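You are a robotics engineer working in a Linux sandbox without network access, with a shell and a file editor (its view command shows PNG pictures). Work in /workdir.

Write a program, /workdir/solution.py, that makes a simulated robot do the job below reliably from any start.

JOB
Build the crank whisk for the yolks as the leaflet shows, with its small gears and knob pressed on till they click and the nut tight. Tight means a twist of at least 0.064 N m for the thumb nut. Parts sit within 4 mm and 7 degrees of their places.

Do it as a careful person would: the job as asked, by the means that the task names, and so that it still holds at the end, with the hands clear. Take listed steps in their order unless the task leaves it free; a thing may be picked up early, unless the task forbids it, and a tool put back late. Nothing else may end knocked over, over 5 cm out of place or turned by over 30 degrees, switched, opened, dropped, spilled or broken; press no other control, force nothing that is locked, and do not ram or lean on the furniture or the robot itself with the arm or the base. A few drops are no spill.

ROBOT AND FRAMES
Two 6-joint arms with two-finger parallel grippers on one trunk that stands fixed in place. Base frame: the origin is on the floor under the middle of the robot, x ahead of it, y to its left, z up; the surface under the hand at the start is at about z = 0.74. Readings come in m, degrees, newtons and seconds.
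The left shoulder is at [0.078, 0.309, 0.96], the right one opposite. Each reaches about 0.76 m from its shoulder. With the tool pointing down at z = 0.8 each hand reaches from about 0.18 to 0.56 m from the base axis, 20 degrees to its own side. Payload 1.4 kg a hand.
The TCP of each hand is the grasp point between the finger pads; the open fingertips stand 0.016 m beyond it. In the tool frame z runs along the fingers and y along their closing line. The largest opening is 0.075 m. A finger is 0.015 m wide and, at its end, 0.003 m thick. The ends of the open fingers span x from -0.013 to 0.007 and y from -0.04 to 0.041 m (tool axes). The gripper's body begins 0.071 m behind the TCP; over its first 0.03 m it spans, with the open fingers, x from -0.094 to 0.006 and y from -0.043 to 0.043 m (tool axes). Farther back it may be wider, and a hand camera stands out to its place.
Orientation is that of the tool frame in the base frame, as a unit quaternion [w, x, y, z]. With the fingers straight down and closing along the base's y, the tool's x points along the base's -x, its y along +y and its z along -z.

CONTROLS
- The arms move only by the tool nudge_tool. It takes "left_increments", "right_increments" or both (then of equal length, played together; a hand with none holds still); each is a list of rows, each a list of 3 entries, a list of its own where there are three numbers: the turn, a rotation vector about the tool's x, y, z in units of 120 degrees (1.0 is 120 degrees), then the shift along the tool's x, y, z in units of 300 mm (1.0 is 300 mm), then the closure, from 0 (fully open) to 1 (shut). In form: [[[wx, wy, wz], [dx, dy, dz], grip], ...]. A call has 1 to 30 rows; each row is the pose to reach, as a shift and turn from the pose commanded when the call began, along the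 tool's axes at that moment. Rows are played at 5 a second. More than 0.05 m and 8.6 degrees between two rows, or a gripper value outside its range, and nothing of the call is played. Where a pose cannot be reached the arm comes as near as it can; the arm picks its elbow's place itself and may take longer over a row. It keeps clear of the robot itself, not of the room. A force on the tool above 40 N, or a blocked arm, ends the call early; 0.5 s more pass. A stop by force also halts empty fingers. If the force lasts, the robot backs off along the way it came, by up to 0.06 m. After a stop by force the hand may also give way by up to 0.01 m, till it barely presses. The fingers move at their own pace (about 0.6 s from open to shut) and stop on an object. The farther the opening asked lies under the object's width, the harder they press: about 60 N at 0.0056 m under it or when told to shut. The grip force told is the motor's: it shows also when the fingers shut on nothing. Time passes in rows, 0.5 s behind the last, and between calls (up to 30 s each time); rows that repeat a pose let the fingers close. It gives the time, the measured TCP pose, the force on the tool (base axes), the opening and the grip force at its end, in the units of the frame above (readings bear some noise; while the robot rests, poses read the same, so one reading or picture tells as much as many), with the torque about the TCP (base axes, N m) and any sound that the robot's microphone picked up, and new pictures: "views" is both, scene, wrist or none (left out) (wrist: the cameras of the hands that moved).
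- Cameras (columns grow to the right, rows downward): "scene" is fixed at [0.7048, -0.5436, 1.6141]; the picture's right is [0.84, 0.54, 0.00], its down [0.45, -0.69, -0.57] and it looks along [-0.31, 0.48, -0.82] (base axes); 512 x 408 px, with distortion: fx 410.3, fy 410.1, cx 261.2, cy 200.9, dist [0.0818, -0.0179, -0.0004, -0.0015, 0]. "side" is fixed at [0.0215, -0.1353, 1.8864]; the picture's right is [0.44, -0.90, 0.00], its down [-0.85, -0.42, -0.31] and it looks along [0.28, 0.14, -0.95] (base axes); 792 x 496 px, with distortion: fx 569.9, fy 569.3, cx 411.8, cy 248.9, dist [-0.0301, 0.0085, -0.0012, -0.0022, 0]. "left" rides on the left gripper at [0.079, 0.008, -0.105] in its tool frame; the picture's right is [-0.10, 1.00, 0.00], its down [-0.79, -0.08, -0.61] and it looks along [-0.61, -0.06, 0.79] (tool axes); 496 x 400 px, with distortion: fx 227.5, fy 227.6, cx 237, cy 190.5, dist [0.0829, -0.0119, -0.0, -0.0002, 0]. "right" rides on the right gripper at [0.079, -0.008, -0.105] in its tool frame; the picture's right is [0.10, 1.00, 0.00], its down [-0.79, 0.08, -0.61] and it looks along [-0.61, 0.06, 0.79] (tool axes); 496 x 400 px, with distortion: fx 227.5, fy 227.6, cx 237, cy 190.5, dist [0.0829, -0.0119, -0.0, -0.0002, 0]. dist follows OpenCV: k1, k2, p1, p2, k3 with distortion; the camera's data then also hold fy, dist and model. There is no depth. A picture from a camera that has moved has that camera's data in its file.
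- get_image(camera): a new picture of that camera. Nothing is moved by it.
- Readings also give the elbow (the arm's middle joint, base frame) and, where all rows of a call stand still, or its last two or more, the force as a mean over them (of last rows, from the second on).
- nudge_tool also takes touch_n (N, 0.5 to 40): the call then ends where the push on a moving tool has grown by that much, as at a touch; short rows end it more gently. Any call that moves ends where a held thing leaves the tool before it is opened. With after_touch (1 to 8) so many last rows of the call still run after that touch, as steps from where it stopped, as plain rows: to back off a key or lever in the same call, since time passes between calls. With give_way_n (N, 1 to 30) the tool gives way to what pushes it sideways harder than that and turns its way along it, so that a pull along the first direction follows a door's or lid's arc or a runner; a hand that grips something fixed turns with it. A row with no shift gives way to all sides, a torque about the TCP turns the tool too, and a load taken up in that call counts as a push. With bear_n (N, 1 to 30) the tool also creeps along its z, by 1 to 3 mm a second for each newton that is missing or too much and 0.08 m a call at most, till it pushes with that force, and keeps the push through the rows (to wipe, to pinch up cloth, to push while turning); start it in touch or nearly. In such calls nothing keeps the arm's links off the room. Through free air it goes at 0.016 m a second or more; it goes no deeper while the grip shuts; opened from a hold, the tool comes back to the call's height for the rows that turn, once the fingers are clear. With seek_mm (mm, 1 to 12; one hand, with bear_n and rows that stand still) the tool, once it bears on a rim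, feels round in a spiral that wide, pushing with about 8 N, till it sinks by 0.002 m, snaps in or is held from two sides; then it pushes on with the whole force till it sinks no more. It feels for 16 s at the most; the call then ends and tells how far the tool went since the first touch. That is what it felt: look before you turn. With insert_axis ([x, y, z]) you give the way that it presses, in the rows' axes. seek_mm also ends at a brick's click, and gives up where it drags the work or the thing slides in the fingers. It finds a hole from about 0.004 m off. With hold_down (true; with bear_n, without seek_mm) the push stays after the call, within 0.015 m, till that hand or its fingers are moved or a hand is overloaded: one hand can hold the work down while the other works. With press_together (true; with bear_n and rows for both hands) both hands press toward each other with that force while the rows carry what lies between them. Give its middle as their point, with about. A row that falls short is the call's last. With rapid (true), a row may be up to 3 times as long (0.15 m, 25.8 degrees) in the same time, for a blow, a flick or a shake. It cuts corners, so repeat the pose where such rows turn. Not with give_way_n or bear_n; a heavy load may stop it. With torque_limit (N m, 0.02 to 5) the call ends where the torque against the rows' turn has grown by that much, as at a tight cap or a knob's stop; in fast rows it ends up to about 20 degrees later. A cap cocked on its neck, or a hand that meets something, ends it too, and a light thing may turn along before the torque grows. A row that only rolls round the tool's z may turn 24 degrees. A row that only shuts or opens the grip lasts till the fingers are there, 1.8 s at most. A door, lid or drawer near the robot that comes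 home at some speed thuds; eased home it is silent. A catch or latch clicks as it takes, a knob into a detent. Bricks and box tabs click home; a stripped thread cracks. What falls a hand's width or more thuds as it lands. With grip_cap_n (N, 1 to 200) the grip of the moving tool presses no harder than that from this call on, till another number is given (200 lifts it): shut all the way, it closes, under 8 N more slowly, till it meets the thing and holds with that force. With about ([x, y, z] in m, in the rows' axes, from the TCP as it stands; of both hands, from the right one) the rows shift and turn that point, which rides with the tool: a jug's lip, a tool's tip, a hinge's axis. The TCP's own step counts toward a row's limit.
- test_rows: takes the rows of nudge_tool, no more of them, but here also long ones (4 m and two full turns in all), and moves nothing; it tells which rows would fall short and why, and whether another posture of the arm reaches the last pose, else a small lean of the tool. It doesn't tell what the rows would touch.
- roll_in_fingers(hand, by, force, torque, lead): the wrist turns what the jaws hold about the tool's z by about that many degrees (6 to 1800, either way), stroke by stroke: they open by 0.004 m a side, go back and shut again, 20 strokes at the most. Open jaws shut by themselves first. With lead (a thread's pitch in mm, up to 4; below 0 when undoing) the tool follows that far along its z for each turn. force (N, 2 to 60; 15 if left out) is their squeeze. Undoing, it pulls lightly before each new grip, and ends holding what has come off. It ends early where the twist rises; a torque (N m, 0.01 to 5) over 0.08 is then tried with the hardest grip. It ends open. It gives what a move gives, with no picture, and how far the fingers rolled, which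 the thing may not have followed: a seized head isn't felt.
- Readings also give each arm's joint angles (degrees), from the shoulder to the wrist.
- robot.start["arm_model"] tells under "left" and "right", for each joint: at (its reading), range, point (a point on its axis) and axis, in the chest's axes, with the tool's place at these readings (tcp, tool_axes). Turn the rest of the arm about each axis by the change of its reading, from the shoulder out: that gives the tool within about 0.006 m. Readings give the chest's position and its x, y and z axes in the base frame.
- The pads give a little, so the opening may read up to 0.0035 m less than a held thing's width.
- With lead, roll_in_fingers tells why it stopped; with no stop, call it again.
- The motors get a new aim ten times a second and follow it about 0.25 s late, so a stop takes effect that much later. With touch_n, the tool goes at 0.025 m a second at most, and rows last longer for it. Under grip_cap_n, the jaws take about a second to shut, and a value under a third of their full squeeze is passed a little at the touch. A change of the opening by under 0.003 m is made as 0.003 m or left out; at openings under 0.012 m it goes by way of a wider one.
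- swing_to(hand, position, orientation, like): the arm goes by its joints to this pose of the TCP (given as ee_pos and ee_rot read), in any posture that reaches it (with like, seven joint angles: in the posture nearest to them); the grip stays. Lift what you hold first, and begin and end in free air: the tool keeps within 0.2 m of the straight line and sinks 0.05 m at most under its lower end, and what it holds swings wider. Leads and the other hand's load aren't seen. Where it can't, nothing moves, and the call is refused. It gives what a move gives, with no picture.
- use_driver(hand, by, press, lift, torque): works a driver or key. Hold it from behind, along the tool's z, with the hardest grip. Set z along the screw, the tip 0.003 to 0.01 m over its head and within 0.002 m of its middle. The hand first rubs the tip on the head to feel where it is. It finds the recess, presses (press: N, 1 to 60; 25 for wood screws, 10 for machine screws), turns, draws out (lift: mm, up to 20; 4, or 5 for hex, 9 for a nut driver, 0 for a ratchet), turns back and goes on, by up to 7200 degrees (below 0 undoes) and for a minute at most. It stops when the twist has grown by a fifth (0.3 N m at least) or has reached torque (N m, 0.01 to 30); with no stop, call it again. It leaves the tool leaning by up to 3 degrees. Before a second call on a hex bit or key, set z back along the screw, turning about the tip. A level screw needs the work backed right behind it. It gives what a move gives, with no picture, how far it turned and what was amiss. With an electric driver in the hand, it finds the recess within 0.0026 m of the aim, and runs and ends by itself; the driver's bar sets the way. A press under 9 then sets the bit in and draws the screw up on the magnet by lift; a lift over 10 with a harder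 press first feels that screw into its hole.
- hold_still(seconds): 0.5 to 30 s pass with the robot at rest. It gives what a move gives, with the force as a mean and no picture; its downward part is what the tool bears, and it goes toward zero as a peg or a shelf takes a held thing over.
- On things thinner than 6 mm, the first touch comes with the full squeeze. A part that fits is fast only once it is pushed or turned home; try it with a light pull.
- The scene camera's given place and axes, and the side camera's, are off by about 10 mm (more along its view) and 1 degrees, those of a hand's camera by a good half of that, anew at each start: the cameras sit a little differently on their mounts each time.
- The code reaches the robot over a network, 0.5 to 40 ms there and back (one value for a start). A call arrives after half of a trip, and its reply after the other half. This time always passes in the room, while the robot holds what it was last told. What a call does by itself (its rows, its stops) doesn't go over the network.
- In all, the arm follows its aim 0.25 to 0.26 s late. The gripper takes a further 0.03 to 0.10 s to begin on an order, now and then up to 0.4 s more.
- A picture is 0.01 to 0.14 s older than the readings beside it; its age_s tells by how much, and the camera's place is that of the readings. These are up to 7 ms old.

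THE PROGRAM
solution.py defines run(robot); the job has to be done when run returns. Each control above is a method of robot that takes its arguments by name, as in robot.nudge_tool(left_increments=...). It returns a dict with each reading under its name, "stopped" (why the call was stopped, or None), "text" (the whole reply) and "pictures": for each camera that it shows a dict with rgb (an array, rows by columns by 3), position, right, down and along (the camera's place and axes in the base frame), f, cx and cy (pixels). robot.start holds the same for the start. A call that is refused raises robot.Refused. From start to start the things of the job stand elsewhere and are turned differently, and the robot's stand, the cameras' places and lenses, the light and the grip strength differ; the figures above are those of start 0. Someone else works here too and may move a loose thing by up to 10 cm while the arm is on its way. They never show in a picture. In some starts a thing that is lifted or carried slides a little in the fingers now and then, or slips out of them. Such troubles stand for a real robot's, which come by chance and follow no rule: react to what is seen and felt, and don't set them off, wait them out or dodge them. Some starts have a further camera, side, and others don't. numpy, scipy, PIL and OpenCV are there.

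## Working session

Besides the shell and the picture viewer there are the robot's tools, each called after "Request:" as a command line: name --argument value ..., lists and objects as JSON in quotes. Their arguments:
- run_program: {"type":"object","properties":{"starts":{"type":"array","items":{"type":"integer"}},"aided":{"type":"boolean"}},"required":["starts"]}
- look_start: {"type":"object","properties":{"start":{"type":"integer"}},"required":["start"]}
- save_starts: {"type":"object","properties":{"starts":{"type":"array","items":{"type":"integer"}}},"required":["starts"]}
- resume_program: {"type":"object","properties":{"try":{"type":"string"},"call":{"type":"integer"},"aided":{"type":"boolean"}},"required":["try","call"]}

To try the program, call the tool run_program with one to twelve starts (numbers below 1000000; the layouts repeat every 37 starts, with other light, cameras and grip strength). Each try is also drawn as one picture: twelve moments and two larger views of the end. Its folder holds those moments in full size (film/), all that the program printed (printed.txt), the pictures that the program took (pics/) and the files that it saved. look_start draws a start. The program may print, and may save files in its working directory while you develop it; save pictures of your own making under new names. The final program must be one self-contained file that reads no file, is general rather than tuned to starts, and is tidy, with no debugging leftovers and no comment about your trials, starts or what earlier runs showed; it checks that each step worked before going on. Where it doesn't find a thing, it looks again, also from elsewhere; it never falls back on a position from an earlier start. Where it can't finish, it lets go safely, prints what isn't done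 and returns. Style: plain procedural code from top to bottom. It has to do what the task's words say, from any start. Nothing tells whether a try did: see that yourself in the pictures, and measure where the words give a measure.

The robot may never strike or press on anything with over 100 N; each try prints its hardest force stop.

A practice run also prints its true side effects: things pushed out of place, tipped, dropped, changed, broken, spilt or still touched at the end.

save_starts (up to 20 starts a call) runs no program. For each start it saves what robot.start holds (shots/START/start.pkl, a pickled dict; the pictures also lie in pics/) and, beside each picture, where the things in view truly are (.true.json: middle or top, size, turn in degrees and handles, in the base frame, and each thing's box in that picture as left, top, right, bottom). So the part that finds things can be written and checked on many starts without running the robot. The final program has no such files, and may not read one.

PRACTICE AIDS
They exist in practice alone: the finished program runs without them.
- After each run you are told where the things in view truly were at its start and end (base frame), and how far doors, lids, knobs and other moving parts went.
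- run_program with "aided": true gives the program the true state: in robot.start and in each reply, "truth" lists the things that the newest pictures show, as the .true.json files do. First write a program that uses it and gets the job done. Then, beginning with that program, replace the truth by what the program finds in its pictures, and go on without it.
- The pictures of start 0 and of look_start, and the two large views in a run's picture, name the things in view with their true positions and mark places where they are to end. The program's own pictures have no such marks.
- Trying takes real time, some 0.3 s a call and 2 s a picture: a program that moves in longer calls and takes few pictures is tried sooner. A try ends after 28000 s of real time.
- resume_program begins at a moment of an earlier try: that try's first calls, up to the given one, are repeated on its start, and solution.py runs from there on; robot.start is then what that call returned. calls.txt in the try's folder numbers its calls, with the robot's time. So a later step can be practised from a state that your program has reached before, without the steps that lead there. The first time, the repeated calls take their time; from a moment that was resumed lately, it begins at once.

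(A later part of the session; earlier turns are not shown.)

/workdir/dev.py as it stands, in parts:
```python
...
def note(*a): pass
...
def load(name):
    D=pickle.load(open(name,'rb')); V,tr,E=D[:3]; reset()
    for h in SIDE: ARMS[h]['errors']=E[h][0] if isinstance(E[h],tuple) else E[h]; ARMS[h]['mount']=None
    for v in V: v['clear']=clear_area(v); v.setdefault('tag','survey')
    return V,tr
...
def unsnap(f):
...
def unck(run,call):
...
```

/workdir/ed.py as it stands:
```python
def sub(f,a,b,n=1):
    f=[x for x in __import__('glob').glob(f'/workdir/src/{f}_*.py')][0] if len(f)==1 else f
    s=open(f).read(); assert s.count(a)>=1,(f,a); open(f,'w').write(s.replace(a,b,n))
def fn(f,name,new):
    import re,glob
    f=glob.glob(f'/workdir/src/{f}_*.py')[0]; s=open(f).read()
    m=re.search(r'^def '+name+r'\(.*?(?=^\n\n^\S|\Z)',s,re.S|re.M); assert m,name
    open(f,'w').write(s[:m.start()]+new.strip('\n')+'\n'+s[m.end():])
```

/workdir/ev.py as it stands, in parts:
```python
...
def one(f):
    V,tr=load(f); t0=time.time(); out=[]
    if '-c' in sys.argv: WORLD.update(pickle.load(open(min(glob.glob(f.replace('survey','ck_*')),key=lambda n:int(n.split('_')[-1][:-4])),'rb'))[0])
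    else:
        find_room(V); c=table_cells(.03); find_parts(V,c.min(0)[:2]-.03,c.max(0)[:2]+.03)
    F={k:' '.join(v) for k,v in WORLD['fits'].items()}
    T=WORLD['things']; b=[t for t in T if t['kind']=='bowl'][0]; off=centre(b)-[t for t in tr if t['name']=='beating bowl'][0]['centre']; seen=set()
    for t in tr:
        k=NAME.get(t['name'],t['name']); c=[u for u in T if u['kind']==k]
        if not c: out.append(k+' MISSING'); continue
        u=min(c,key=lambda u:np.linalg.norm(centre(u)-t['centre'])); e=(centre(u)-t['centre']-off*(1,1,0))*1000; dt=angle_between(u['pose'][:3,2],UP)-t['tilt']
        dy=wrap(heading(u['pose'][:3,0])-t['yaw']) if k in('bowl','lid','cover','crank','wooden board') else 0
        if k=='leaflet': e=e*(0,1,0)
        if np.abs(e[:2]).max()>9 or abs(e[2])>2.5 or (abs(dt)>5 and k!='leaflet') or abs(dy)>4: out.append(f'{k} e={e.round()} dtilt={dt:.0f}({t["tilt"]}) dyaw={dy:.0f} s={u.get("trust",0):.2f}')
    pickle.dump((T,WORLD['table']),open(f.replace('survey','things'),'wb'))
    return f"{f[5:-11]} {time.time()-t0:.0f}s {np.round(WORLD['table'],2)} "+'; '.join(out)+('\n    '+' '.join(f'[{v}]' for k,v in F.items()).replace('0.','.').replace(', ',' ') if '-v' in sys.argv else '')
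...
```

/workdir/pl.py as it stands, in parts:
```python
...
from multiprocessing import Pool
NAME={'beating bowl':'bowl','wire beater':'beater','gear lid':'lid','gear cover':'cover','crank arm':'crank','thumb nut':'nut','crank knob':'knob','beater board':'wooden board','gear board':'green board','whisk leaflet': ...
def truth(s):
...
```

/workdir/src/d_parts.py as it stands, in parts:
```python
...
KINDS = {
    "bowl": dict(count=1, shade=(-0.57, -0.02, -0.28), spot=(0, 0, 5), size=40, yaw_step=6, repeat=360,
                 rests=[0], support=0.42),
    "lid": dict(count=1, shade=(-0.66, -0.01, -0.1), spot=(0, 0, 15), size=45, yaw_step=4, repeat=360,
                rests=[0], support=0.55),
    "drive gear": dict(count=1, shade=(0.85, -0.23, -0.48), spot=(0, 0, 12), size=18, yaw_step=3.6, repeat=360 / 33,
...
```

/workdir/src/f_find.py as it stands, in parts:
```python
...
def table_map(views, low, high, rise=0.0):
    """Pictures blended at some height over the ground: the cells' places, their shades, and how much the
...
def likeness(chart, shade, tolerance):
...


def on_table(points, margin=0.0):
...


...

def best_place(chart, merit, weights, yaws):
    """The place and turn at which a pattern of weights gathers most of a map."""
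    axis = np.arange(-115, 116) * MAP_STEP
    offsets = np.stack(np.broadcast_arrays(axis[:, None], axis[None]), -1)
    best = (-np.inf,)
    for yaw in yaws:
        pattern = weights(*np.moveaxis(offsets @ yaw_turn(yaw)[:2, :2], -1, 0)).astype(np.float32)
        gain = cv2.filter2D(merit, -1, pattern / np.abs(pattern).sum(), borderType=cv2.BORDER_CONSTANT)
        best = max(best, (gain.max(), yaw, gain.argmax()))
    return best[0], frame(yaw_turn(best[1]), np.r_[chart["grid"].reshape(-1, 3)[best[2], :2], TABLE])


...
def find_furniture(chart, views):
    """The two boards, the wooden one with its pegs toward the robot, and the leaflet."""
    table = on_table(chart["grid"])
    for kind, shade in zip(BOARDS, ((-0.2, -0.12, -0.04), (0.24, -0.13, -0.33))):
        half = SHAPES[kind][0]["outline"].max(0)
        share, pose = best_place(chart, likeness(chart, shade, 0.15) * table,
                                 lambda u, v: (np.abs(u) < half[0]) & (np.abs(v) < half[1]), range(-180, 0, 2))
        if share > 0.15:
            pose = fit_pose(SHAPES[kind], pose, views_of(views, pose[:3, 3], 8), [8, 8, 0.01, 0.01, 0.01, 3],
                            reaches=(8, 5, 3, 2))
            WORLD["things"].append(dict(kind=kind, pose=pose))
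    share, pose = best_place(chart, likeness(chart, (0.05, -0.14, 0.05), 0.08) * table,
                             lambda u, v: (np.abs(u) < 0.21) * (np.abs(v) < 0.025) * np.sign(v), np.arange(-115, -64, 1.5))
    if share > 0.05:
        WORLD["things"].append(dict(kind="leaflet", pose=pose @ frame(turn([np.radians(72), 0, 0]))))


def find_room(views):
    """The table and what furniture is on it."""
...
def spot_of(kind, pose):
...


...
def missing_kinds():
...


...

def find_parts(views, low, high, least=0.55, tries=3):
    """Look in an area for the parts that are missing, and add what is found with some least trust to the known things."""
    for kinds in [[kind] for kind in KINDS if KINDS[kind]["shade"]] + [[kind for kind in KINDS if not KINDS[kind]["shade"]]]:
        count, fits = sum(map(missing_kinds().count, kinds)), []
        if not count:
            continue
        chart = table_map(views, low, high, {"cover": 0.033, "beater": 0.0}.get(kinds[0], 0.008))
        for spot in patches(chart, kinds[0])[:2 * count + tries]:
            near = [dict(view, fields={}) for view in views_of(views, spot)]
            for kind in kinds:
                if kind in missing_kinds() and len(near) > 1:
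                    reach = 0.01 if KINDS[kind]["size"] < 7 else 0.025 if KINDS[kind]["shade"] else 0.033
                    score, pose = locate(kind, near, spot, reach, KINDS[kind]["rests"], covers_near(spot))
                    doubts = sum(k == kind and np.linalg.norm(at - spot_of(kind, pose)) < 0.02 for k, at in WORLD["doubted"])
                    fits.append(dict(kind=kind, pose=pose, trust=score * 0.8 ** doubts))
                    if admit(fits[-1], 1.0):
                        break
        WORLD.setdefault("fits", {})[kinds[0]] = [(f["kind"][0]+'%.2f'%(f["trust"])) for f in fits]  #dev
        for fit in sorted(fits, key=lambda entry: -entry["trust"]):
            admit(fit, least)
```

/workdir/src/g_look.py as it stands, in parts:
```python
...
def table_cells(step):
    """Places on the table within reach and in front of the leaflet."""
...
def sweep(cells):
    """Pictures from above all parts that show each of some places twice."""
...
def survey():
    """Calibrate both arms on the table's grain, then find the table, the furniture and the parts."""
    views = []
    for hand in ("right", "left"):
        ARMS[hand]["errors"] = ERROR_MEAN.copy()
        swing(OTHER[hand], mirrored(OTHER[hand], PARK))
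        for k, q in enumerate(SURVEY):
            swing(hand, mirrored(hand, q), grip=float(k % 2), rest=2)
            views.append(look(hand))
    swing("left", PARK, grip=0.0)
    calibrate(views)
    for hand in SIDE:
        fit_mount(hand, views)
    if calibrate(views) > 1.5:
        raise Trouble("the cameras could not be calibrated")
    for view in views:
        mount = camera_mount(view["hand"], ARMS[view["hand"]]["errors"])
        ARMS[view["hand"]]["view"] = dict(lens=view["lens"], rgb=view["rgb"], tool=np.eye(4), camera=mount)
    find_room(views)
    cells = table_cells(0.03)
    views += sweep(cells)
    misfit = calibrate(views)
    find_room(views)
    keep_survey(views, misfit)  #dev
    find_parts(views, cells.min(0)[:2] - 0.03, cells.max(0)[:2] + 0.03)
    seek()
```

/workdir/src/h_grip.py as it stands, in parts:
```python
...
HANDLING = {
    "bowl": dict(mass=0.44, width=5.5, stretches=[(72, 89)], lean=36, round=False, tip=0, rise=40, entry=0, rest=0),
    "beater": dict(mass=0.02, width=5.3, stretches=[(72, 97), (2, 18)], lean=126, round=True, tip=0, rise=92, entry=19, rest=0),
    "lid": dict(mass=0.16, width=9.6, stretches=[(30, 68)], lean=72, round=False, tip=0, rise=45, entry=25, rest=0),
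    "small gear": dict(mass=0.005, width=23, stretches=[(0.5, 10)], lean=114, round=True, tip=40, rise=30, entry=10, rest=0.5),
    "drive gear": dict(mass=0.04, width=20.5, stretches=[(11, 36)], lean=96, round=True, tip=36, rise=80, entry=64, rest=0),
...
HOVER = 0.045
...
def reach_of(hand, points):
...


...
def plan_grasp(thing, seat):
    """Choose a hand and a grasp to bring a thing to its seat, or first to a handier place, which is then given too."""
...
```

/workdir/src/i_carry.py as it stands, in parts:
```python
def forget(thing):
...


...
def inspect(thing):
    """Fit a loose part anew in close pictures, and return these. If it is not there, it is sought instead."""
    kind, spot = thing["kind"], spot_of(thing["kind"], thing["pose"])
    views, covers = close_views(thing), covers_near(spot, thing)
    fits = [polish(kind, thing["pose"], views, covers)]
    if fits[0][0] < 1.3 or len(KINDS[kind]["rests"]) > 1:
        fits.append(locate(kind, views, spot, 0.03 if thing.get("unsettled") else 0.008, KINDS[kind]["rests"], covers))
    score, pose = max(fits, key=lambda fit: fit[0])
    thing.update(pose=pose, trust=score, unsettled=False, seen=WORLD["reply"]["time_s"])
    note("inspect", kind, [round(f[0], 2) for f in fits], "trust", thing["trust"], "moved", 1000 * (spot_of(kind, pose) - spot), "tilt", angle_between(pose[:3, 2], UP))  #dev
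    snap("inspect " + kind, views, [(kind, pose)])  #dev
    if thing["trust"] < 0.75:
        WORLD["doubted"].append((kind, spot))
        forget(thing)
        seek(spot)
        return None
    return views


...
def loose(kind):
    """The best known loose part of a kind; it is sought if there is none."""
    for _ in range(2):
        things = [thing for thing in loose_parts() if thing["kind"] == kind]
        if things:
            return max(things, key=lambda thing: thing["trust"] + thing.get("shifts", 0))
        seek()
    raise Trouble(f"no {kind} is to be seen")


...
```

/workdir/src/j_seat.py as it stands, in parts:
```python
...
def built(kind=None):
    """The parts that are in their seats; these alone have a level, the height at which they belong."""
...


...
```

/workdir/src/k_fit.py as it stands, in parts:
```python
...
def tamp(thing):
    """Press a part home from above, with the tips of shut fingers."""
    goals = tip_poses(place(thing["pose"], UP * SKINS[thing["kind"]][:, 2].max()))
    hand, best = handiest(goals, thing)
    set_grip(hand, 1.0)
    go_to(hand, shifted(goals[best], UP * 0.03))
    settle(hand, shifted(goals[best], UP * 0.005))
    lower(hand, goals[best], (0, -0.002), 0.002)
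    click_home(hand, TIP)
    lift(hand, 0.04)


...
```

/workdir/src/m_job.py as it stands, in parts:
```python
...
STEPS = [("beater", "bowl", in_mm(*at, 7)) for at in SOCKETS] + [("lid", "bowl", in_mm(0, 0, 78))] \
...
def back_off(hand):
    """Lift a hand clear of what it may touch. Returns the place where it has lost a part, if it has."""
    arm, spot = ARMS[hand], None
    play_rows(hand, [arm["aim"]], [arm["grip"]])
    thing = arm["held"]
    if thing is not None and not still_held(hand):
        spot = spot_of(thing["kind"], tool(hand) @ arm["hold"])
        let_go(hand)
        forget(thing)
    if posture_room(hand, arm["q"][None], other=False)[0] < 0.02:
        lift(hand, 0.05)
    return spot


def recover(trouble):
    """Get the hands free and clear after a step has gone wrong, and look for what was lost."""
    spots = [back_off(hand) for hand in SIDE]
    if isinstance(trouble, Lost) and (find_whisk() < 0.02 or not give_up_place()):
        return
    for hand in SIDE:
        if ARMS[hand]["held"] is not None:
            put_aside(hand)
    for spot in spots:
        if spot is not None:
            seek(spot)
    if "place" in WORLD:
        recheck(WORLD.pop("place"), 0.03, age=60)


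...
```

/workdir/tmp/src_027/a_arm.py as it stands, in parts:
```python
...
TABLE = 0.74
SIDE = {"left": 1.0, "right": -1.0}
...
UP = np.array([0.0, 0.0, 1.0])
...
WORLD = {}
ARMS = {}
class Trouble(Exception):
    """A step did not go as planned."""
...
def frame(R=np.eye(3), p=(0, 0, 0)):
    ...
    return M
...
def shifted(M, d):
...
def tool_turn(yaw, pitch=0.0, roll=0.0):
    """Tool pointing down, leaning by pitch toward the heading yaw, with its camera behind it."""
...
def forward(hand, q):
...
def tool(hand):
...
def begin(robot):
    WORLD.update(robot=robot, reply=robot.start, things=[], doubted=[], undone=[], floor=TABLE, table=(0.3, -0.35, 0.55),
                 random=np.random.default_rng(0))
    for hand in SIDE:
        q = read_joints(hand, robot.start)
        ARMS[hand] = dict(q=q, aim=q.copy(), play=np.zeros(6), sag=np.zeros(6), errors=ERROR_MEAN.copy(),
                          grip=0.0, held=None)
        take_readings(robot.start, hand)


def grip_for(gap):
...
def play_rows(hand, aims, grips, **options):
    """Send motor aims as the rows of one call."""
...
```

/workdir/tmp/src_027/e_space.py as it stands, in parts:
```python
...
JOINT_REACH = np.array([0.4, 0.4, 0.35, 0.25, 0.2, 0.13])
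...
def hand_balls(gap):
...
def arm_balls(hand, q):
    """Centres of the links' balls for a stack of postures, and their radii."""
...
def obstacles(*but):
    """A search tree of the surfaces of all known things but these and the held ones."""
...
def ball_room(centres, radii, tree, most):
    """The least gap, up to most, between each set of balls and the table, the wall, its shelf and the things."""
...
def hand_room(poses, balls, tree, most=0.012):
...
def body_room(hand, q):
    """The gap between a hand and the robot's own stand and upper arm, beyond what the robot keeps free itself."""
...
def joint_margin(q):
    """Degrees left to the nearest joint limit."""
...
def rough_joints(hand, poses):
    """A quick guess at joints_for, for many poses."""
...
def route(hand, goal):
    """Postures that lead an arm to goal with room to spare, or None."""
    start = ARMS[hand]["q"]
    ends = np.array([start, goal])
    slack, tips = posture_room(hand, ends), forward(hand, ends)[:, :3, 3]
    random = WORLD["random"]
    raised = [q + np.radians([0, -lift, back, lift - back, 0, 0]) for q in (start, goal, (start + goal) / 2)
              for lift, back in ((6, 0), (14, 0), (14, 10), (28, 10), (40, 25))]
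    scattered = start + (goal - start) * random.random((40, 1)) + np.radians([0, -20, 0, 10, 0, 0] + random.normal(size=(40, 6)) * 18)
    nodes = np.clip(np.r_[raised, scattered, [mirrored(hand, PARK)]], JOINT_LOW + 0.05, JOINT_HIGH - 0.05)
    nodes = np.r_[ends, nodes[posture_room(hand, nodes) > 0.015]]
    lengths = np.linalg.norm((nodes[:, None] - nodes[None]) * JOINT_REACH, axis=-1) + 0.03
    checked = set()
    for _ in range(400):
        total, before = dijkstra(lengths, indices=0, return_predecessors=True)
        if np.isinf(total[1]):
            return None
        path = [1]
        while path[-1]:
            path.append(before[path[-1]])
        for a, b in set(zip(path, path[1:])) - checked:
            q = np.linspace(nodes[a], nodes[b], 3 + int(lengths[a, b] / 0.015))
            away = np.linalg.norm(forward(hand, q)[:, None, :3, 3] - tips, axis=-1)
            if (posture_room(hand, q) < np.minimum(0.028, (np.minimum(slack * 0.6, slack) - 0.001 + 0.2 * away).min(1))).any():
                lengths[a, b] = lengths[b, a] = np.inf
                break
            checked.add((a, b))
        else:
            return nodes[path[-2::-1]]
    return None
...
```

```bash
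cd /workdir && cat > t2.py <<'EOF'
from ed import *
sub('f','''def best_place(chart, merit, weights, yaws):
    """The place and turn at which a pattern of weights gathers most of a map."""''','''def best_place(chart, merit, weights, yaws, allowed=1.0):
    """The allowed place and the turn at which a pattern of weights gathers most of a map."""''')
sub('f','borderType=cv2.BORDER_CONSTANT)','borderType=cv2.BORDER_CONSTANT) * allowed')
sub('f','''    share, pose = best_place(chart, likeness(chart, (0.05, -0.14, 0.05), 0.08) * table,
                             lambda u, v: (np.abs(u) < 0.21) * (np.abs(v) < 0.025) * np.sign(v), np.arange(-115, -64, 1.5))''',
'''    share, pose = best_place(chart, likeness(chart, (0.07, -0.18, 0.05), 0.13) * table,
                             lambda u, v: (np.abs(u) < 0.21) * (np.abs(v) < 0.025) * np.sign(v),
                             np.arange(-115, -64, 1.5), on_table(chart["grid"], 0.35))''')
sub('f','the wooden one with its pegs toward the robot, and the leaflet.','the wooden one with its pegs toward the robot, and the leaflet behind them.')
sub('f','''                    doubts = sum(k == kind and np.linalg.norm(at - spot_of(kind, pose)) < 0.02 for k, at in WORLD["doubted"])
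                    fits.append(dict(kind=kind, pose=pose, trust=score * 0.8 ** doubts))''','''                    fits.append(dict(kind=kind, pose=pose, trust=(score > 0.5) * score * 0.8 ** doubts_of(kind, pose)))''')
sub('f','def find_parts(views, low, high, least=0.55, tries=3):','''def doubts_of(kind, pose):
    """How often a part was thought to be about here and then did not show."""
    return sum(k == kind and np.linalg.norm(at - spot_of(kind, pose)) < 0.02 for k, at in WORLD["doubted"])


def find_parts(views, low, high, least, tries):''')
sub('g','cells.max(0)[:2] + 0.03)\n    seek()','cells.max(0)[:2] + 0.03, 0.6, 3)\n    for kind in missing_kinds()[:1]:\n        seek(kind)')
fn('i','seek','''
def seek(kind, around=None):
    """Search for a missing part, and any others: first near a place, if one is given, then all over the table."""
    for radius, least in ((0.17, 0.75), (2, 0.7), (2, 0.2))[around is None:]:
        cells = table_cells(0.03)
        if radius < 1:
            cells = cells[np.linalg.norm((cells - around)[:, :2], axis=1) < radius]
        if kind in missing_kinds() and len(cells) and WORLD["sweeps"] < 12:
            WORLD["sweeps"] += 0.25 if radius < 1 else 1
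            find_parts(sweep(cells), cells.min(0)[:2] - 0.03, cells.max(0)[:2] + 0.03, least, 7)
            note("seek", radius, missing_kinds(), WORLD["fits"])  #dev
''')
sub('a','WORLD.update(robot=robot, reply=robot.start, things=[], doubted=[], undone=[], floor=TABLE, table=(0.3, -0.35, 0.55),\n                 random=','WORLD.update(robot=robot, reply=robot.start, things=[], doubted=[], undone=[], sweeps=0, floor=TABLE,\n                 table=(0.3, -0.35, 0.55), random=')
sub('f','        WORLD.setdefault("fits", {})[kinds[0]] =','        WORLD["fits"][kinds[0]] =')
sub('f','''    for kinds in [[kind] for''','''    WORLD["fits"] = {}  #dev
    for kinds in [[kind] for''')
sub('i','''    if thing["trust"] < 0.75:
        WORLD["doubted"].append((kind, spot))
        forget(thing)
        seek(spot)''','''    if score < max(0.75 - 0.08 * doubts_of(kind, pose), 0.55):
        WORLD["doubted"].append((kind, spot))
        forget(thing)
        seek(kind, spot)''')
sub('i','        seek()\n    raise Trouble(f"no {kind} is to be seen")','        seek(kind)\n    raise Trouble(f"no {kind} is to be seen")')
sub('m','''"""Lift a hand clear of what it may touch. Returns the place where it has lost a part, if it has."""
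    arm, spot = ARMS[hand], None''','''"""Lift a hand clear of what it may touch. If it has lost a part, returns its kind and where that was."""
    arm, loss = ARMS[hand], None''')
sub('m','spot = spot_of(thing["kind"], tool(hand) @ arm["hold"])','loss = thing["kind"], spot_of(thing["kind"], tool(hand) @ arm["hold"])')
sub('m','    return spot\n','    return loss\n')
sub('m','spots = [back_off(hand) for hand in SIDE]','losses = [back_off(hand) for hand in SIDE]')
sub('m','''    for spot in spots:
        if spot is not None:
            seek(spot)''','''    for loss in filter(None, losses):
        seek(*loss)''')
EOF
python3 t2.py; sed -i 's/c.max(0)\[:2\]+.03)/c.max(0)[:2]+.03,.6,3)/' ev.py; grep -n "seek(" src/*.py; cat > t.py <<'EOF'
from dev import *
unck('029_start19',573)
V,items,tr=unsnap('/workdir/runs/029_start19/s0717_inspectsmallgear.pgz')
th=[t for t in WORLD['things'] if t['kind']=='small gear' and 'level' not in t][0]
print(th['pose'][:3,3],reach_of('right',th['pose'][:3,3]))
hand='right'; tree=obstacles(th)
for z in (0.004,0.008,0.012):
 for lean in range(36,70,3):
  Ms=np.array([frame(tool_turn(yaw,lean),th['pose'][:3,3]+UP*z-tool_turn(yaw,lean)@(0,0,.011)) for yaw in range(-60,80,5)])
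  q=rough_joints(hand,Ms); q2=rough_joints(hand,shifted(Ms,UP*HOVER)); m=joint_margin(q); r=hand_room(Ms,hand_balls(.035),tree)*1000
  ok=m>0.5; 
  if ok.any(): k=np.argmax(np.where(ok,r,-99)); print(z,lean,'yaw',-60+5*k,'margin',m[k].round(1),joint_margin(q2)[k].round(1),'room',r[k].round(1),np.degrees(q[k]).round(), 'arm',ball_room(*arm_balls(hand,q[k:k+1]),tree,.02))
EOF
python3 t.py
```

```text
src/exp7.py:31:    if not restore(robot): survey(); seek(); checkpoint('survey')
src/exp8.py:42:    if not restore(robot): survey(); seek(); checkpoint('survey')
src/g_look.py:188:        seek(kind)
src/i_carry.py:7:def seek(kind, around=None):
src/i_carry.py:33:        seek(kind, spot)
src/i_carry.py:210:        seek(kind)
src/m_job.py:119:        seek(*loss)
[ 0.69 -0.21  0.74] 0.632433307984312
0.004 36 yaw -15 margin 6.3 -1.6 room -3.3 [ 11.  82. -62. -53. -14. -20.] arm [0.02]
0.004 39 yaw -25 margin 7.1 0.8 room -3.5 [ 12.  82. -61. -53. -21. -30.] arm [0.02]
0.004 42 yaw -30 margin 10.7 6.6 room -3.5 [ 13.  80. -57. -56. -26. -34.] arm [0.02]
0.004 45 yaw -30 margin 20.1 18.0 room -3.6 [ 14.  77. -48. -64. -28. -33.] arm [0.02]
0.004 48 yaw -40 margin 6.2 2.3 room -3.7 [ 15.  84. -62. -54. -37. -44.] arm [0.02]
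0.004 51 yaw -40 margin 15.2 13.7 room -11.3 [ 16.  80. -53. -61. -39. -43.] arm [0.02]
0.004 54 yaw -45 margin 6.0 4.3 room -19.2 [ 17.  85. -62. -55. -45. -48.] arm [0.02]
0.004 57 yaw -45 margin 13.6 13.4 room -27.1 [ 18.  82. -54. -62. -47. -46.] arm [0.02]
0.004 60 yaw -45 margin 19.1 19.6 room -35.0 [ 19.  81. -49. -69. -50. -45.] arm [0.02]
0.004 63 yaw -50 margin 3.8 5.7 room -42.8 [ 20.  88. -64. -58. -56. -50.] arm [0.02]
0.004 66 yaw -50 margin 10.8 13.0 room -50.5 [ 20.  86. -57. -66. -58. -48.] arm [0.02]
0.004 69 yaw -50 margin 15.7 18.5 room -58.1 [ 21.  85. -52. -73. -61. -45.] arm [0.02]
0.008 36 yaw -15 margin 6.1 -3.7 room 0.7 [ 11.  81. -62. -52. -14. -20.] arm [0.02]
0.008 39 yaw -25 margin 6.9 -0.6 room 0.5 [ 12.  81. -61. -53. -21. -30.] arm [0.02]
0.008 42 yaw -25 margin 18.6 15.6 room 0.5 [ 13.  76. -49. -62. -23. -29.] arm [0.02]
0.008 45 yaw 45 margin 21.3 19.1 room -1.1 [  2.  76. -47. -65.  30.  34.] arm [0.02]
0.008 48 yaw 55 margin 9.3 5.7 room -1.7 [  0.  82. -59. -56.  38.  44.] arm [0.02]
0.008 51 yaw -40 margin 15.2 13.3 room -7.3 [ 16.  80. -53. -61. -39. -43.] arm [0.02]
0.008 54 yaw -45 margin 6.1 3.7 room -15.2 [ 17.  85. -62. -55. -45. -48.] arm [0.02]
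0.008 57 yaw -45 margin 13.8 13.2 room -23.1 [ 18.  82. -54. -62. -47. -46.] arm [0.02]
0.008 60 yaw -45 margin 19.3 19.5 room -31.0 [ 19.  80. -49. -69. -50. -45.] arm [0.02]
0.008 63 yaw -50 margin 4.3 5.5 room -38.8 [ 20.  88. -64. -58. -56. -50.] arm [0.02]
0.008 66 yaw -50 margin 11.2 13.0 room -46.5 [ 20.  86. -57. -65. -58. -48.] arm [0.02]
0.008 69 yaw -50 margin 16.2 18.5 room -54.1 [ 21.  84. -52. -72. -61. -45.] arm [0.02]
0.012 36 yaw -15 margin 5.8 -8.7 room 4.7 [ 11.  81. -62. -52. -14. -20.] arm [0.02]
0.012 39 yaw -25 margin 6.7 -2.3 room 4.5 [ 12.  81. -61. -52. -21. -30.] arm [0.02]
0.012 42 yaw -25 margin 18.5 15.1 room 4.5 [ 13.  76. -50. -62. -23. -29.] arm [0.02]
0.012 45 yaw 30 margin 35.1 33.6 room 2.6 [  4.  69. -33. -78.  19.  20.] arm [0.02]
0.012 48 yaw 50 margin 20.7 18.4 room 0.9 [  1.  76. -47. -65.  35.  39.] arm [0.02]
0.012 51 yaw -40 margin 15.2 12.9 room -3.3 [ 16.  79. -53. -61. -39. -43.] arm [0.02]
0.012 54 yaw -45 margin 6.2 3.1 room -11.2 [ 17.  84. -62. -54. -45. -48.] arm [0.02]
0.012 57 yaw -45 margin 13.9 12.9 room -19.1 [ 18.  81. -54. -62. -47. -46.] arm [0.02]
0.012 60 yaw -45 margin 19.5 19.3 room -27.0 [ 19.  80. -49. -68. -50. -45.] arm [0.02]
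0.012 63 yaw -50 margin 4.7 5.2 room -34.8 [ 20.  87. -63. -58. -56. -50.] arm [0.02]
0.012 66 yaw -50 margin 11.6 12.9 room -42.5 [ 20.  85. -56. -65. -58. -48.] arm [0.02]
0.012 69 yaw -50 margin 16.5 18.5 room -50.1 [ 21.  84. -51. -72. -61. -45.] arm [0.02]
```

```bash
cd /workdir && cat > t2.py <<'EOF'
from ed import *
fn('h','pose_costs','''
def pose_costs(hand, poses, gap, rise, tree):
    """What it costs to lower the tool by rise into each of some poses: the less room and reach to spare, the more.
    A pose that grazes something is a last resort."""
    costs = np.full(len(poses), np.inf)
    low, high = rough_joints(hand, poses), rough_joints(hand, shifted(poses, UP * rise))
    margin = np.minimum(joint_margin(low), joint_margin(high) + 1)
    good = np.flatnonzero(margin > 1.5)
    good = good[np.minimum(body_room(hand, low[good]), body_room(hand, high[good])) > 0]
    good = good[ball_room(*arm_balls(hand, low[good]), tree, 0.01) > 0.005]
    room, balls = np.full(len(poses), 0.008), hand_balls(gap)
    for height in (0, 0.008, 0.02, 0.04):
        room[good] = np.minimum(room[good], hand_room(shifted(poses[good], UP * height), balls, tree, 0.008))
        good = good[room[good] > -0.001]
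    margin, room = margin[good], 1000 * room[good]
    costs[good] = np.where(margin > 2.5, 6 / np.maximum(margin - 1.5, 1), 25 - 5 * margin)
    costs[good] += np.where(room > 0.4, 2.5 / np.maximum(room + 0.6, 1), 14 - 8 * room)
    return costs
''')
EOF
python3 t2.py; cat >> t.py <<'EOF'
import time
def note(*a): print(*a)
t0=time.time(); lid=built('lid')[0]; print(plan_grasp(th,lid['pose']@STEPS[4][2])[0],time.time()-t0)
EOF
python3 t.py | tail -2; for s in 16 20; do grep -B6 -A4 "force on\|above 40\|force of" runs/029_start$s/log.txt | cut -c1-200; done; W=170 ./L 029_start16 455 | grep -v "base \|hold \|change\|sink\|press\|CHECKP" | head -40
```

```text
0.012 69 yaw -50 margin 16.5 18.5 room -50.1 [ 21.  84. -51. -72. -61. -45.] arm [0.02]
right 3.8239431381225586
[982 603s]   turn 6 -195 -51 0.04 -0.2 None 
[983 603s]   turn 150 -51 3 0.04 -0.4 None 
[992 603s]   turn 204 -195 -51 0.06 -1.9 None 
[993 603s]   turn 348 -51 3 0.04 -2.1 None 
[1002 603s]   turn 402 -195 -51 0.06 -3.2 None 
[1003 603s]   turn 546 -51 3 0.04 -3.2 None 
[1010 603s]   > nudge stopped in row 1 (left hand): the force on the tool passed its limit at 40 N (the readings are from after the stop); the commanded pose is now the measured one
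[1012 603s]   turn 600 -195 -51 0.09 -2.1 None 
[1013 603s]   turn 744 -51 3 0.04 -2.2 None 
[1024 603s]   turn 798 -195 -51 0.0 -5.1 None 
[1025 603s]   turn 942 -51 3 0.04 -5.2 None 
[670 395s]   base lid 0.865 [ 0.13 -0.8   0.29] [[-0.4, -0.5, 0.8], [-0.0, -0.3, 0.4]]
[670 395s]   hold nut 0.934 [ 1.59  0.25 -0.02  0.15  0.82 -2.29]
[670 395s] insert error [0.13 6.48 0.81 0.  ]
[674 395s]   turn 0 0 12 0.08 -1.2 None 
[682 396s]   turn 12 -195 -51 0.04 -1.2 None 
[683 396s]   turn 156 -51 9 0.07 -1.5 None 
[692 396s]   > nudge stopped in row 1 (left hand): the force on the tool passed its limit at 40 N (the readings are from after the stop); the commanded pose is now the measured one
[694 396s]   turn 216 -195 -51 0.04 -2.1 None 
[695 396s]   turn 360 -51 9 0.06 -2.1 None 
[706 396s]   turn 420 -195 -51 0.07 -2.3 None 
[707 396s]   turn 564 -51 9 0.06 -2.5 None 
== 029_start16
[460 289s] check small gear 2.018 [1.22 0.21 0.57 0. ]
[464 292s] inspect drive gear [1.15, 1.27] trust 1.274 moved [0.06 0.05 -0.06] tilt 0.067
[464 295s] plan drive gear right direct 2.193 cost 2.193 lean 30 take 0.396 own 1.271 
[467 295s] hover drive gear 1.736 [-0.1 0.16 -0.53]
[476 296s] gripped drive gear gap 19.6 54.8 off [0.43 0.22 -0.09]
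[477 296s] > nudge stopped in row 7 (right hand): the held thing left the tool; the commanded pose is now the measured one
[477 296s] TROUBLE the drive gear is not in the fingers ['attempt', 'fit_part', 'fetch', 'pick']
[494 301s] seek 0.17 []
[499 302s] inspect nut [1.12, 1.11] trust 1.116 moved [0.41 -0.75 0.01] tilt 0.012
[504 305s] inspect cover [0.92, 0.92] trust 0.924 moved [-2.69 -1.72 2.32] tilt 7.995
[508 308s] inspect drive gear [1.2, 1.33] trust 1.327 moved [-0.21 -0.03 0.04] tilt 0.163
[512 311s] inspect drive gear [1.49, 1.42] trust 1.491 moved [0.32 0.33 0.02] tilt 0.112
[512 314s] plan drive gear right direct 2.511 cost 2.511 lean 36 take 0.659 own 1.408 
[515 314s] hover drive gear 1.562 [0.43 -1.74 -0.58]
[524 314s] gripped drive gear gap 19.8 55.0 off [-0.03 0.33 -0.4 ]
[529 317s] room [58.24 44.64] [3.88] 0.437
[557 322s] insert error [0.57 -0.36 0.32 0. ]
[563 325s] check drive gear 1.68 [1.29 -0.28 1.11 0. ]
[568 328s] inspect cover [0.73, 0.64] trust 0.727 moved [0.13 0.19 -0.37] tilt 6.967
[578 367s] seek 0.17 []
[583 370s] inspect cover [0.91, 0.91] trust 0.909 moved [-5.23 -0.5 2.43] tilt 8.025
[583 381s] plan cover right direct inf cost 5.205 lean 48 take 0.687 own 2.253 stage
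[587 383s] inspect nut [1.15, 1.15] trust 1.15 moved [-0.24 0.6 -0.01] tilt 0.016
[591 384s] inspect knob [1.4, 1.4] trust 1.401 moved [0.12 -0.37 0.07] tilt 82.022
[594 385s] hover cover 1.152 [2.31 -2.8 -1.81]
[601 385s] gripped cover gap 31.7 54.8 off [-0.31 -0.51 -1.41]
[602 385s] > nudge stopped in row 7 (right hand): the held thing left the tool; the commanded pose is now the measured one
[602 385s] TROUBLE the cover is not in the fingers ['attempt', 'fit_part', 'fetch', 'pick']
[620 391s] seek 0.17 []
[627 394s] inspect cover [0.62, 0.62] trust 0.624 moved [-5.62 -2.01 4.95] tilt 6.484
[637 418s] seek 0.17 ['cover']
[680 452s] seek 2 ['cover']
[722 489s] seek 2 []
[727 491s] inspect cover [0.44, 0.44] trust 0.441 moved [-0.31 -3.6 3.9 ] tilt 6.522
[737 520s] seek 0.17 []
[743 522s] inspect cover [0.75, 0.79] trust 0.789 moved [-2.92 -0.9 1.61] tilt 6.805
[743 525s] plan cover right direct inf cost 5.398 lean 48 take 1.18 own 2.253 stage
[747 526s] inspect nut [1.12, 1.11] trust 1.119 moved [0.42 0.15 0.01] tilt 0.013
[753 528s] inspect knob [1.4, 1.4] trust 1.397 moved [-0.18 -0.05 -0.12] tilt 82.281
```

```bash
cd /workdir && cat > t2.py <<'EOF'
from ed import *
fn('a','set_grip','''
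def set_grip(hand, grip):
    return play_rows(hand, [ARMS[hand]["aim"]] * 3, [grip] * 3)


def shut_on(hand, width):
    """Shut the fingers on something of a known width, slowly till they have met it."""
    grips = [grip_for(gap) for gap in width + np.array([0.006, 0.0025, -0.001, -0.0045]) if gap > 0.012] + [1.0] * 3
    return play_rows(hand, [ARMS[hand]["aim"]] * len(grips), grips)
''')
sub('i','''    set_grip(hand, 1.0)
    if np.linalg.norm((tool(hand) - goal)[:3, 3]) > 0.008:''','''    shut_on(hand, HANDLING[kind]["width"] / 1000)
    if np.linalg.norm((tool(hand) - goal)[:3, 3]) > 0.008:''')
sub('k','''            set_grip(hand, 1.0)
            angle = first''','''            shut_on(hand, HANDLING["nut"]["width"] / 1000)
            angle = first''')
sub('e','''    checked = set()''','''    if ARMS[hand]["held"] is not None:
        lengths += 0.4 * ~on_table(forward(hand, nodes)[:, :3, 3], 0.04)
    checked = set()''')
sub('e','"""Postures that lead an arm to goal with room to spare, or None."""','"""Postures that lead an arm to goal with room to spare, or None. A load is kept over the table if it can be."""')
sub('e','''q = np.linspace(nodes[a], nodes[b], 3 + int(lengths[a, b] / 0.015))''','''q = np.linspace(nodes[a], nodes[b], 5 + int(np.linalg.norm((nodes[a] - nodes[b]) * JOINT_REACH) / 0.015))''')
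EOF
python3 t2.py; grep -n "set_grip(" src/[a-y]_*.py | grep -v "def "; ./build.sh src/zdev.py; sed -n 1,12p src/b_calib.py; time python3 ev.py 029_start17 029_start18 029_start19 029_start16 -v
```

```text
src/i_carry.py:117:    set_grip(hand, grip_for(opening(kind)))
src/i_carry.py:138:        set_grip(hand, grip_for(opening(kind)))
src/k_fit.py:89:    set_grip(hand, 1.0)
src/k_fit.py:135:        set_grip(hand, 1.0)
src/k_fit.py:202:            set_grip(hand, grip_for(opening("nut")))
2704 solution.py


# A finger's outline as its camera sees it (x, outward from the pad, z), and its convex pieces.
FINGER_OUTLINE = np.array([(6.34, 23.68, -52.46), (6.02, 7.42, -13.11), (5.77, 2.7, 14.32), (5.78, 0.14, 14.32),
                           (-4.7, -0.05, 14.35), (-18.17, 0.11, 0.15), (-40.43, 1.5, -25.84)]) / 1000
FINGER_SECTIONS = np.array([(14.4, -4.8, 2.7), (0, -18.3, 5.2), (-13.1, -29.8, 7.4), (-26, -41, 12.8),
                            (-43, -60, 19.8), (-52.5, -80, 23.7), (-58, -94, 24.5), (-71, -94, 24.5)]) / 1000


def project(view, points):
    """Pixels of points given in the base frame."""
    lens, C = view["lens"], view["camera"]
029_start17 170s [ 0.2  -0.43  0.79] knob e=[ 53. 809.  -7.] dtilt=-3(82) dyaw=0 s=0.60; leaflet e=[ -0. -13.   0.] dtilt=72(0) dyaw=0 s=0.00
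    [b.00 b1.44] [l1.33] [d1.22] [s1.60 s1.53] [n1.29] [k.60 k.00 k.00 k.00 k.00] [c1.75] [b1.35 b.53 c1.41 b.91 b.00 b.00 b.00 b.59 b.55]
029_start18 118s [ 0.35 -0.39  0.83] 
    [b.00 b1.28] [l1.26] [d1.00] [s1.32 s1.12] [n1.29] [k1.33] [c1.40] [b.00 c1.58 b1.26 b1.42]
029_start19 172s [ 0.3  -0.49  0.73] beater e=[-79.  74.   1.] dtilt=2(105) dyaw=0 s=1.24
    [b.00 b1.45] [l1.34] [d1.25] [s1.45 s1.37] [n1.24] [k1.35] [c1.70] [b.97 c1.42 b1.24 b.92 b.81 b.00 b.97 b.00 b.00 b.00]
029_start16 142s [ 0.3  -0.53  0.69] 
    [b1.19] [l1.36] [d.82] [s1.24 s1.40] [n1.34] [k1.45] [c1.79] [b.00 c1.12 b.86 b.95 b.56 b.71 b.55 b.57 b.00 b.55]
real	5m12.731s
user	8m41.032s
sys	0m3.484s
```

```bash
cd /workdir && cat > t.py <<'EOF'
from dev import *
from multiprocessing import Pool
NAME={'crank knob':'knob','thumb nut':'nut','small gear':'small gear'}
def ranks(chart,kind,true,w):
    spec,grid=KINDS[kind],chart['grid']
    m=likeness(chart, spec["shade"], 0.13 + 0.19 * np.linalg.norm(spec["shade"][:2]))*on_table(grid,0.004)
    s=spec['size']/2; m=cv2.GaussianBlur(m,(0,0),s)-w*cv2.GaussianBlur(m,(0,0),3*s)
    peaks=(m==cv2.dilate(m,np.ones((17,17))))&(m>0.03); o=np.argsort(-m[peaks]); P=grid[peaks][o]; v=m[peaks][o]
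    hit=np.array([min(np.linalg.norm((p-t)[:2]) for t in true)<.02 for p in P])
    return f"{np.flatnonzero(hit)[:len(true)]} {v[hit][:len(true)].min() if hit.any() else 0:.2f}/{v[~hit].max() if (~hit).any() else 0:.2f}"
def one(f):
    V,tr=load(f); find_room(V)
    W=pickle.load(open(min(glob.glob(f.replace('survey','ck_*')),key=lambda n:int(n.split('_')[-1][:-4])),'rb'))[0]
    WORLD['things']+=[t for t in W['things'] if t['kind'] in('bowl','lid','drive gear')]
    c=table_cells(.03); chart=table_map(V,c.min(0)[:2]-.03,c.max(0)[:2]+.03,.008); out=f[5:-11]
    for n,k in NAME.items():
        true=[np.array(t['centre']) for t in tr if t['name']==n]
        if true: out+=' | '+k[:3]+' '+' -> '.join(ranks(chart,k,true,w) for w in (0,1))
    return out
cv2.setNumThreads(1)
with Pool(2) as P: print('\n'.join(P.map(one,[f for f in sorted(glob.glob('runs/02[679]_start*/survey.pkl')) if glob.glob(f.replace('survey','ck_*'))])))
EOF
time python3 t.py
```

```text
026_start2 | kno [0] 0.86/0.48 -> [0] 0.56/0.21 | nut [0] 0.68/0.28 -> [0] 0.49/0.22 | sma [0 1] 0.50/0.00 -> [0 1] 0.40/0.00
026_start3 | kno [0] 0.75/0.58 -> [0] 0.50/0.23 | nut [0] 0.61/0.30 -> [0] 0.46/0.23 | sma [0 1] 0.49/0.00 -> [0 1] 0.40/0.00
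026_start6 | kno [0] 0.85/0.56 -> [0] 0.57/0.24 | nut [0] 0.63/0.25 -> [0] 0.42/0.19 | sma [0 1] 0.55/0.04 -> [0 1] 0.45/0.00
026_start7 | kno [0] 0.84/0.55 -> [0] 0.56/0.24 | nut [0] 0.69/0.36 -> [0] 0.48/0.27 | sma [0 1] 0.36/0.00 -> [0 1] 0.29/0.00
026_start8 | kno [0] 0.83/0.43 -> [0] 0.56/0.19 | nut [0] 0.42/0.26 -> [0] 0.29/0.22 | sma [0 1] 0.66/0.00 -> [0 1] 0.53/0.00
026_start9 | kno [0] 0.80/0.32 -> [0] 0.56/0.12 | nut [1] 0.55/0.58 -> [0] 0.39/0.33 | sma [0 1] 0.57/0.00 -> [0 1] 0.45/0.00
027_start10 | kno [0] 0.81/0.52 -> [0] 0.54/0.21 | nut [0] 0.62/0.17 -> [0] 0.45/0.09 | sma [0 1] 0.71/0.00 -> [0 1] 0.54/0.00
027_start11 | kno [0] 0.84/0.55 -> [0] 0.56/0.22 | nut [0] 0.69/0.55 -> [0] 0.43/0.39 | sma [0 1] 0.64/0.00 -> [0 1] 0.51/0.00
027_start12 | kno [0] 0.89/0.54 -> [0] 0.57/0.25 | nut [0] 0.67/0.18 -> [0] 0.49/0.14 | sma [0 1] 0.61/0.00 -> [0 1] 0.47/0.00
027_start13 | kno [0] 0.88/0.40 -> [0] 0.57/0.17 | nut [0] 0.61/0.18 -> [0] 0.42/0.12 | sma [0 1] 0.71/0.00 -> [0 1] 0.56/0.00
027_start14 | kno [4] 0.74/0.82 -> [0] 0.44/0.31 | nut [0] 0.35/0.18 -> [0] 0.26/0.14 | sma [0 1] 0.56/0.03 -> [0 1] 0.43/0.00
027_start15 | kno [0] 0.85/0.45 -> [0] 0.56/0.19 | nut [2] 0.37/0.40 -> [2] 0.25/0.30 | sma [0 1] 0.33/0.00 -> [0 1] 0.27/0.00
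027_start16 | kno [0] 0.79/0.59 -> [0] 0.53/0.26 | nut [0] 0.60/0.41 -> [0] 0.46/0.33 | sma [0 1] 0.55/0.00 -> [0 1] 0.41/0.00
027_start2 | kno [0] 0.86/0.48 -> [0] 0.56/0.21 | nut [0] 0.69/0.29 -> [0] 0.50/0.23 | sma [0 1] 0.51/0.00 -> [0 1] 0.40/0.00
027_start7 | kno [0] 0.84/0.54 -> [0] 0.56/0.24 | nut [0] 0.69/0.34 -> [0] 0.48/0.26 | sma [0 1] 0.35/0.00 -> [0 1] 0.28/0.00
029_start16 | kno [0] 0.79/0.66 -> [0] 0.53/0.26 | nut [0] 0.61/0.37 -> [0] 0.46/0.31 | sma [0 1] 0.55/0.00 -> [0 1] 0.41/0.00
029_start17 | kno [12] 0.73/0.85 -> [0] 0.52/0.31 | nut [0] 0.32/0.13 -> [0] 0.23/0.09 | sma [0 1] 0.57/0.00 -> [0 1] 0.43/0.00
029_start18 | kno [0] 0.81/0.42 -> [0] 0.54/0.21 | nut [0] 0.67/0.31 -> [0] 0.50/0.26 | sma [0 1] 0.41/0.00 -> [0 1] 0.34/0.00
029_start19 | kno [0] 0.76/0.38 -> [0] 0.50/0.19 | nut [0] 0.61/0.41 -> [0] 0.42/0.31 | sma [0 1] 0.38/0.00 -> [0 1] 0.30/0.00
029_start20 | kno [0] 0.81/0.66 -> [0] 0.54/0.27 | nut [0] 0.63/0.17 -> [0] 0.46/0.14 | sma [0 1] 0.60/0.00 -> [0 1] 0.45/0.00
029_start21 | kno [0] 0.79/0.44 -> [0] 0.51/0.20 | nut [0] 0.67/0.46 -> [0] 0.49/0.29 | sma [0 1] 0.59/0.00 -> [0 1] 0.44/0.00
029_start22 | kno [0] 0.85/0.47 -> [0] 0.55/0.19 | nut [0] 0.51/0.26 -> [0] 0.37/0.20 | sma [0 1] 0.59/0.00 -> [0 1] 0.45/0.00
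029_start23 | kno [0] 0.85/0.45 -> [0] 0.55/0.19 | nut [0] 0.58/0.34 -> [0] 0.41/0.22 | sma [0 1] 0.66/0.00 -> [0 1] 0.51/0.00
029_start24 | kno [0] 0.87/0.85 -> [0] 0.55/0.32 | nut [0] 0.56/0.30 -> [0] 0.34/0.22 | sma [0 1] 0.62/0.00 -> [0 1] 0.48/0.00
029_start25 | kno [0] 0.80/0.62 -> [0] 0.51/0.27 | nut [0] 0.70/0.27 -> [0] 0.47/0.23 | sma [0 1] 0.40/0.00 -> [0 1] 0.29/0.00
real	2m52.547s
user	4m48.102s
sys	0m3.027s
```

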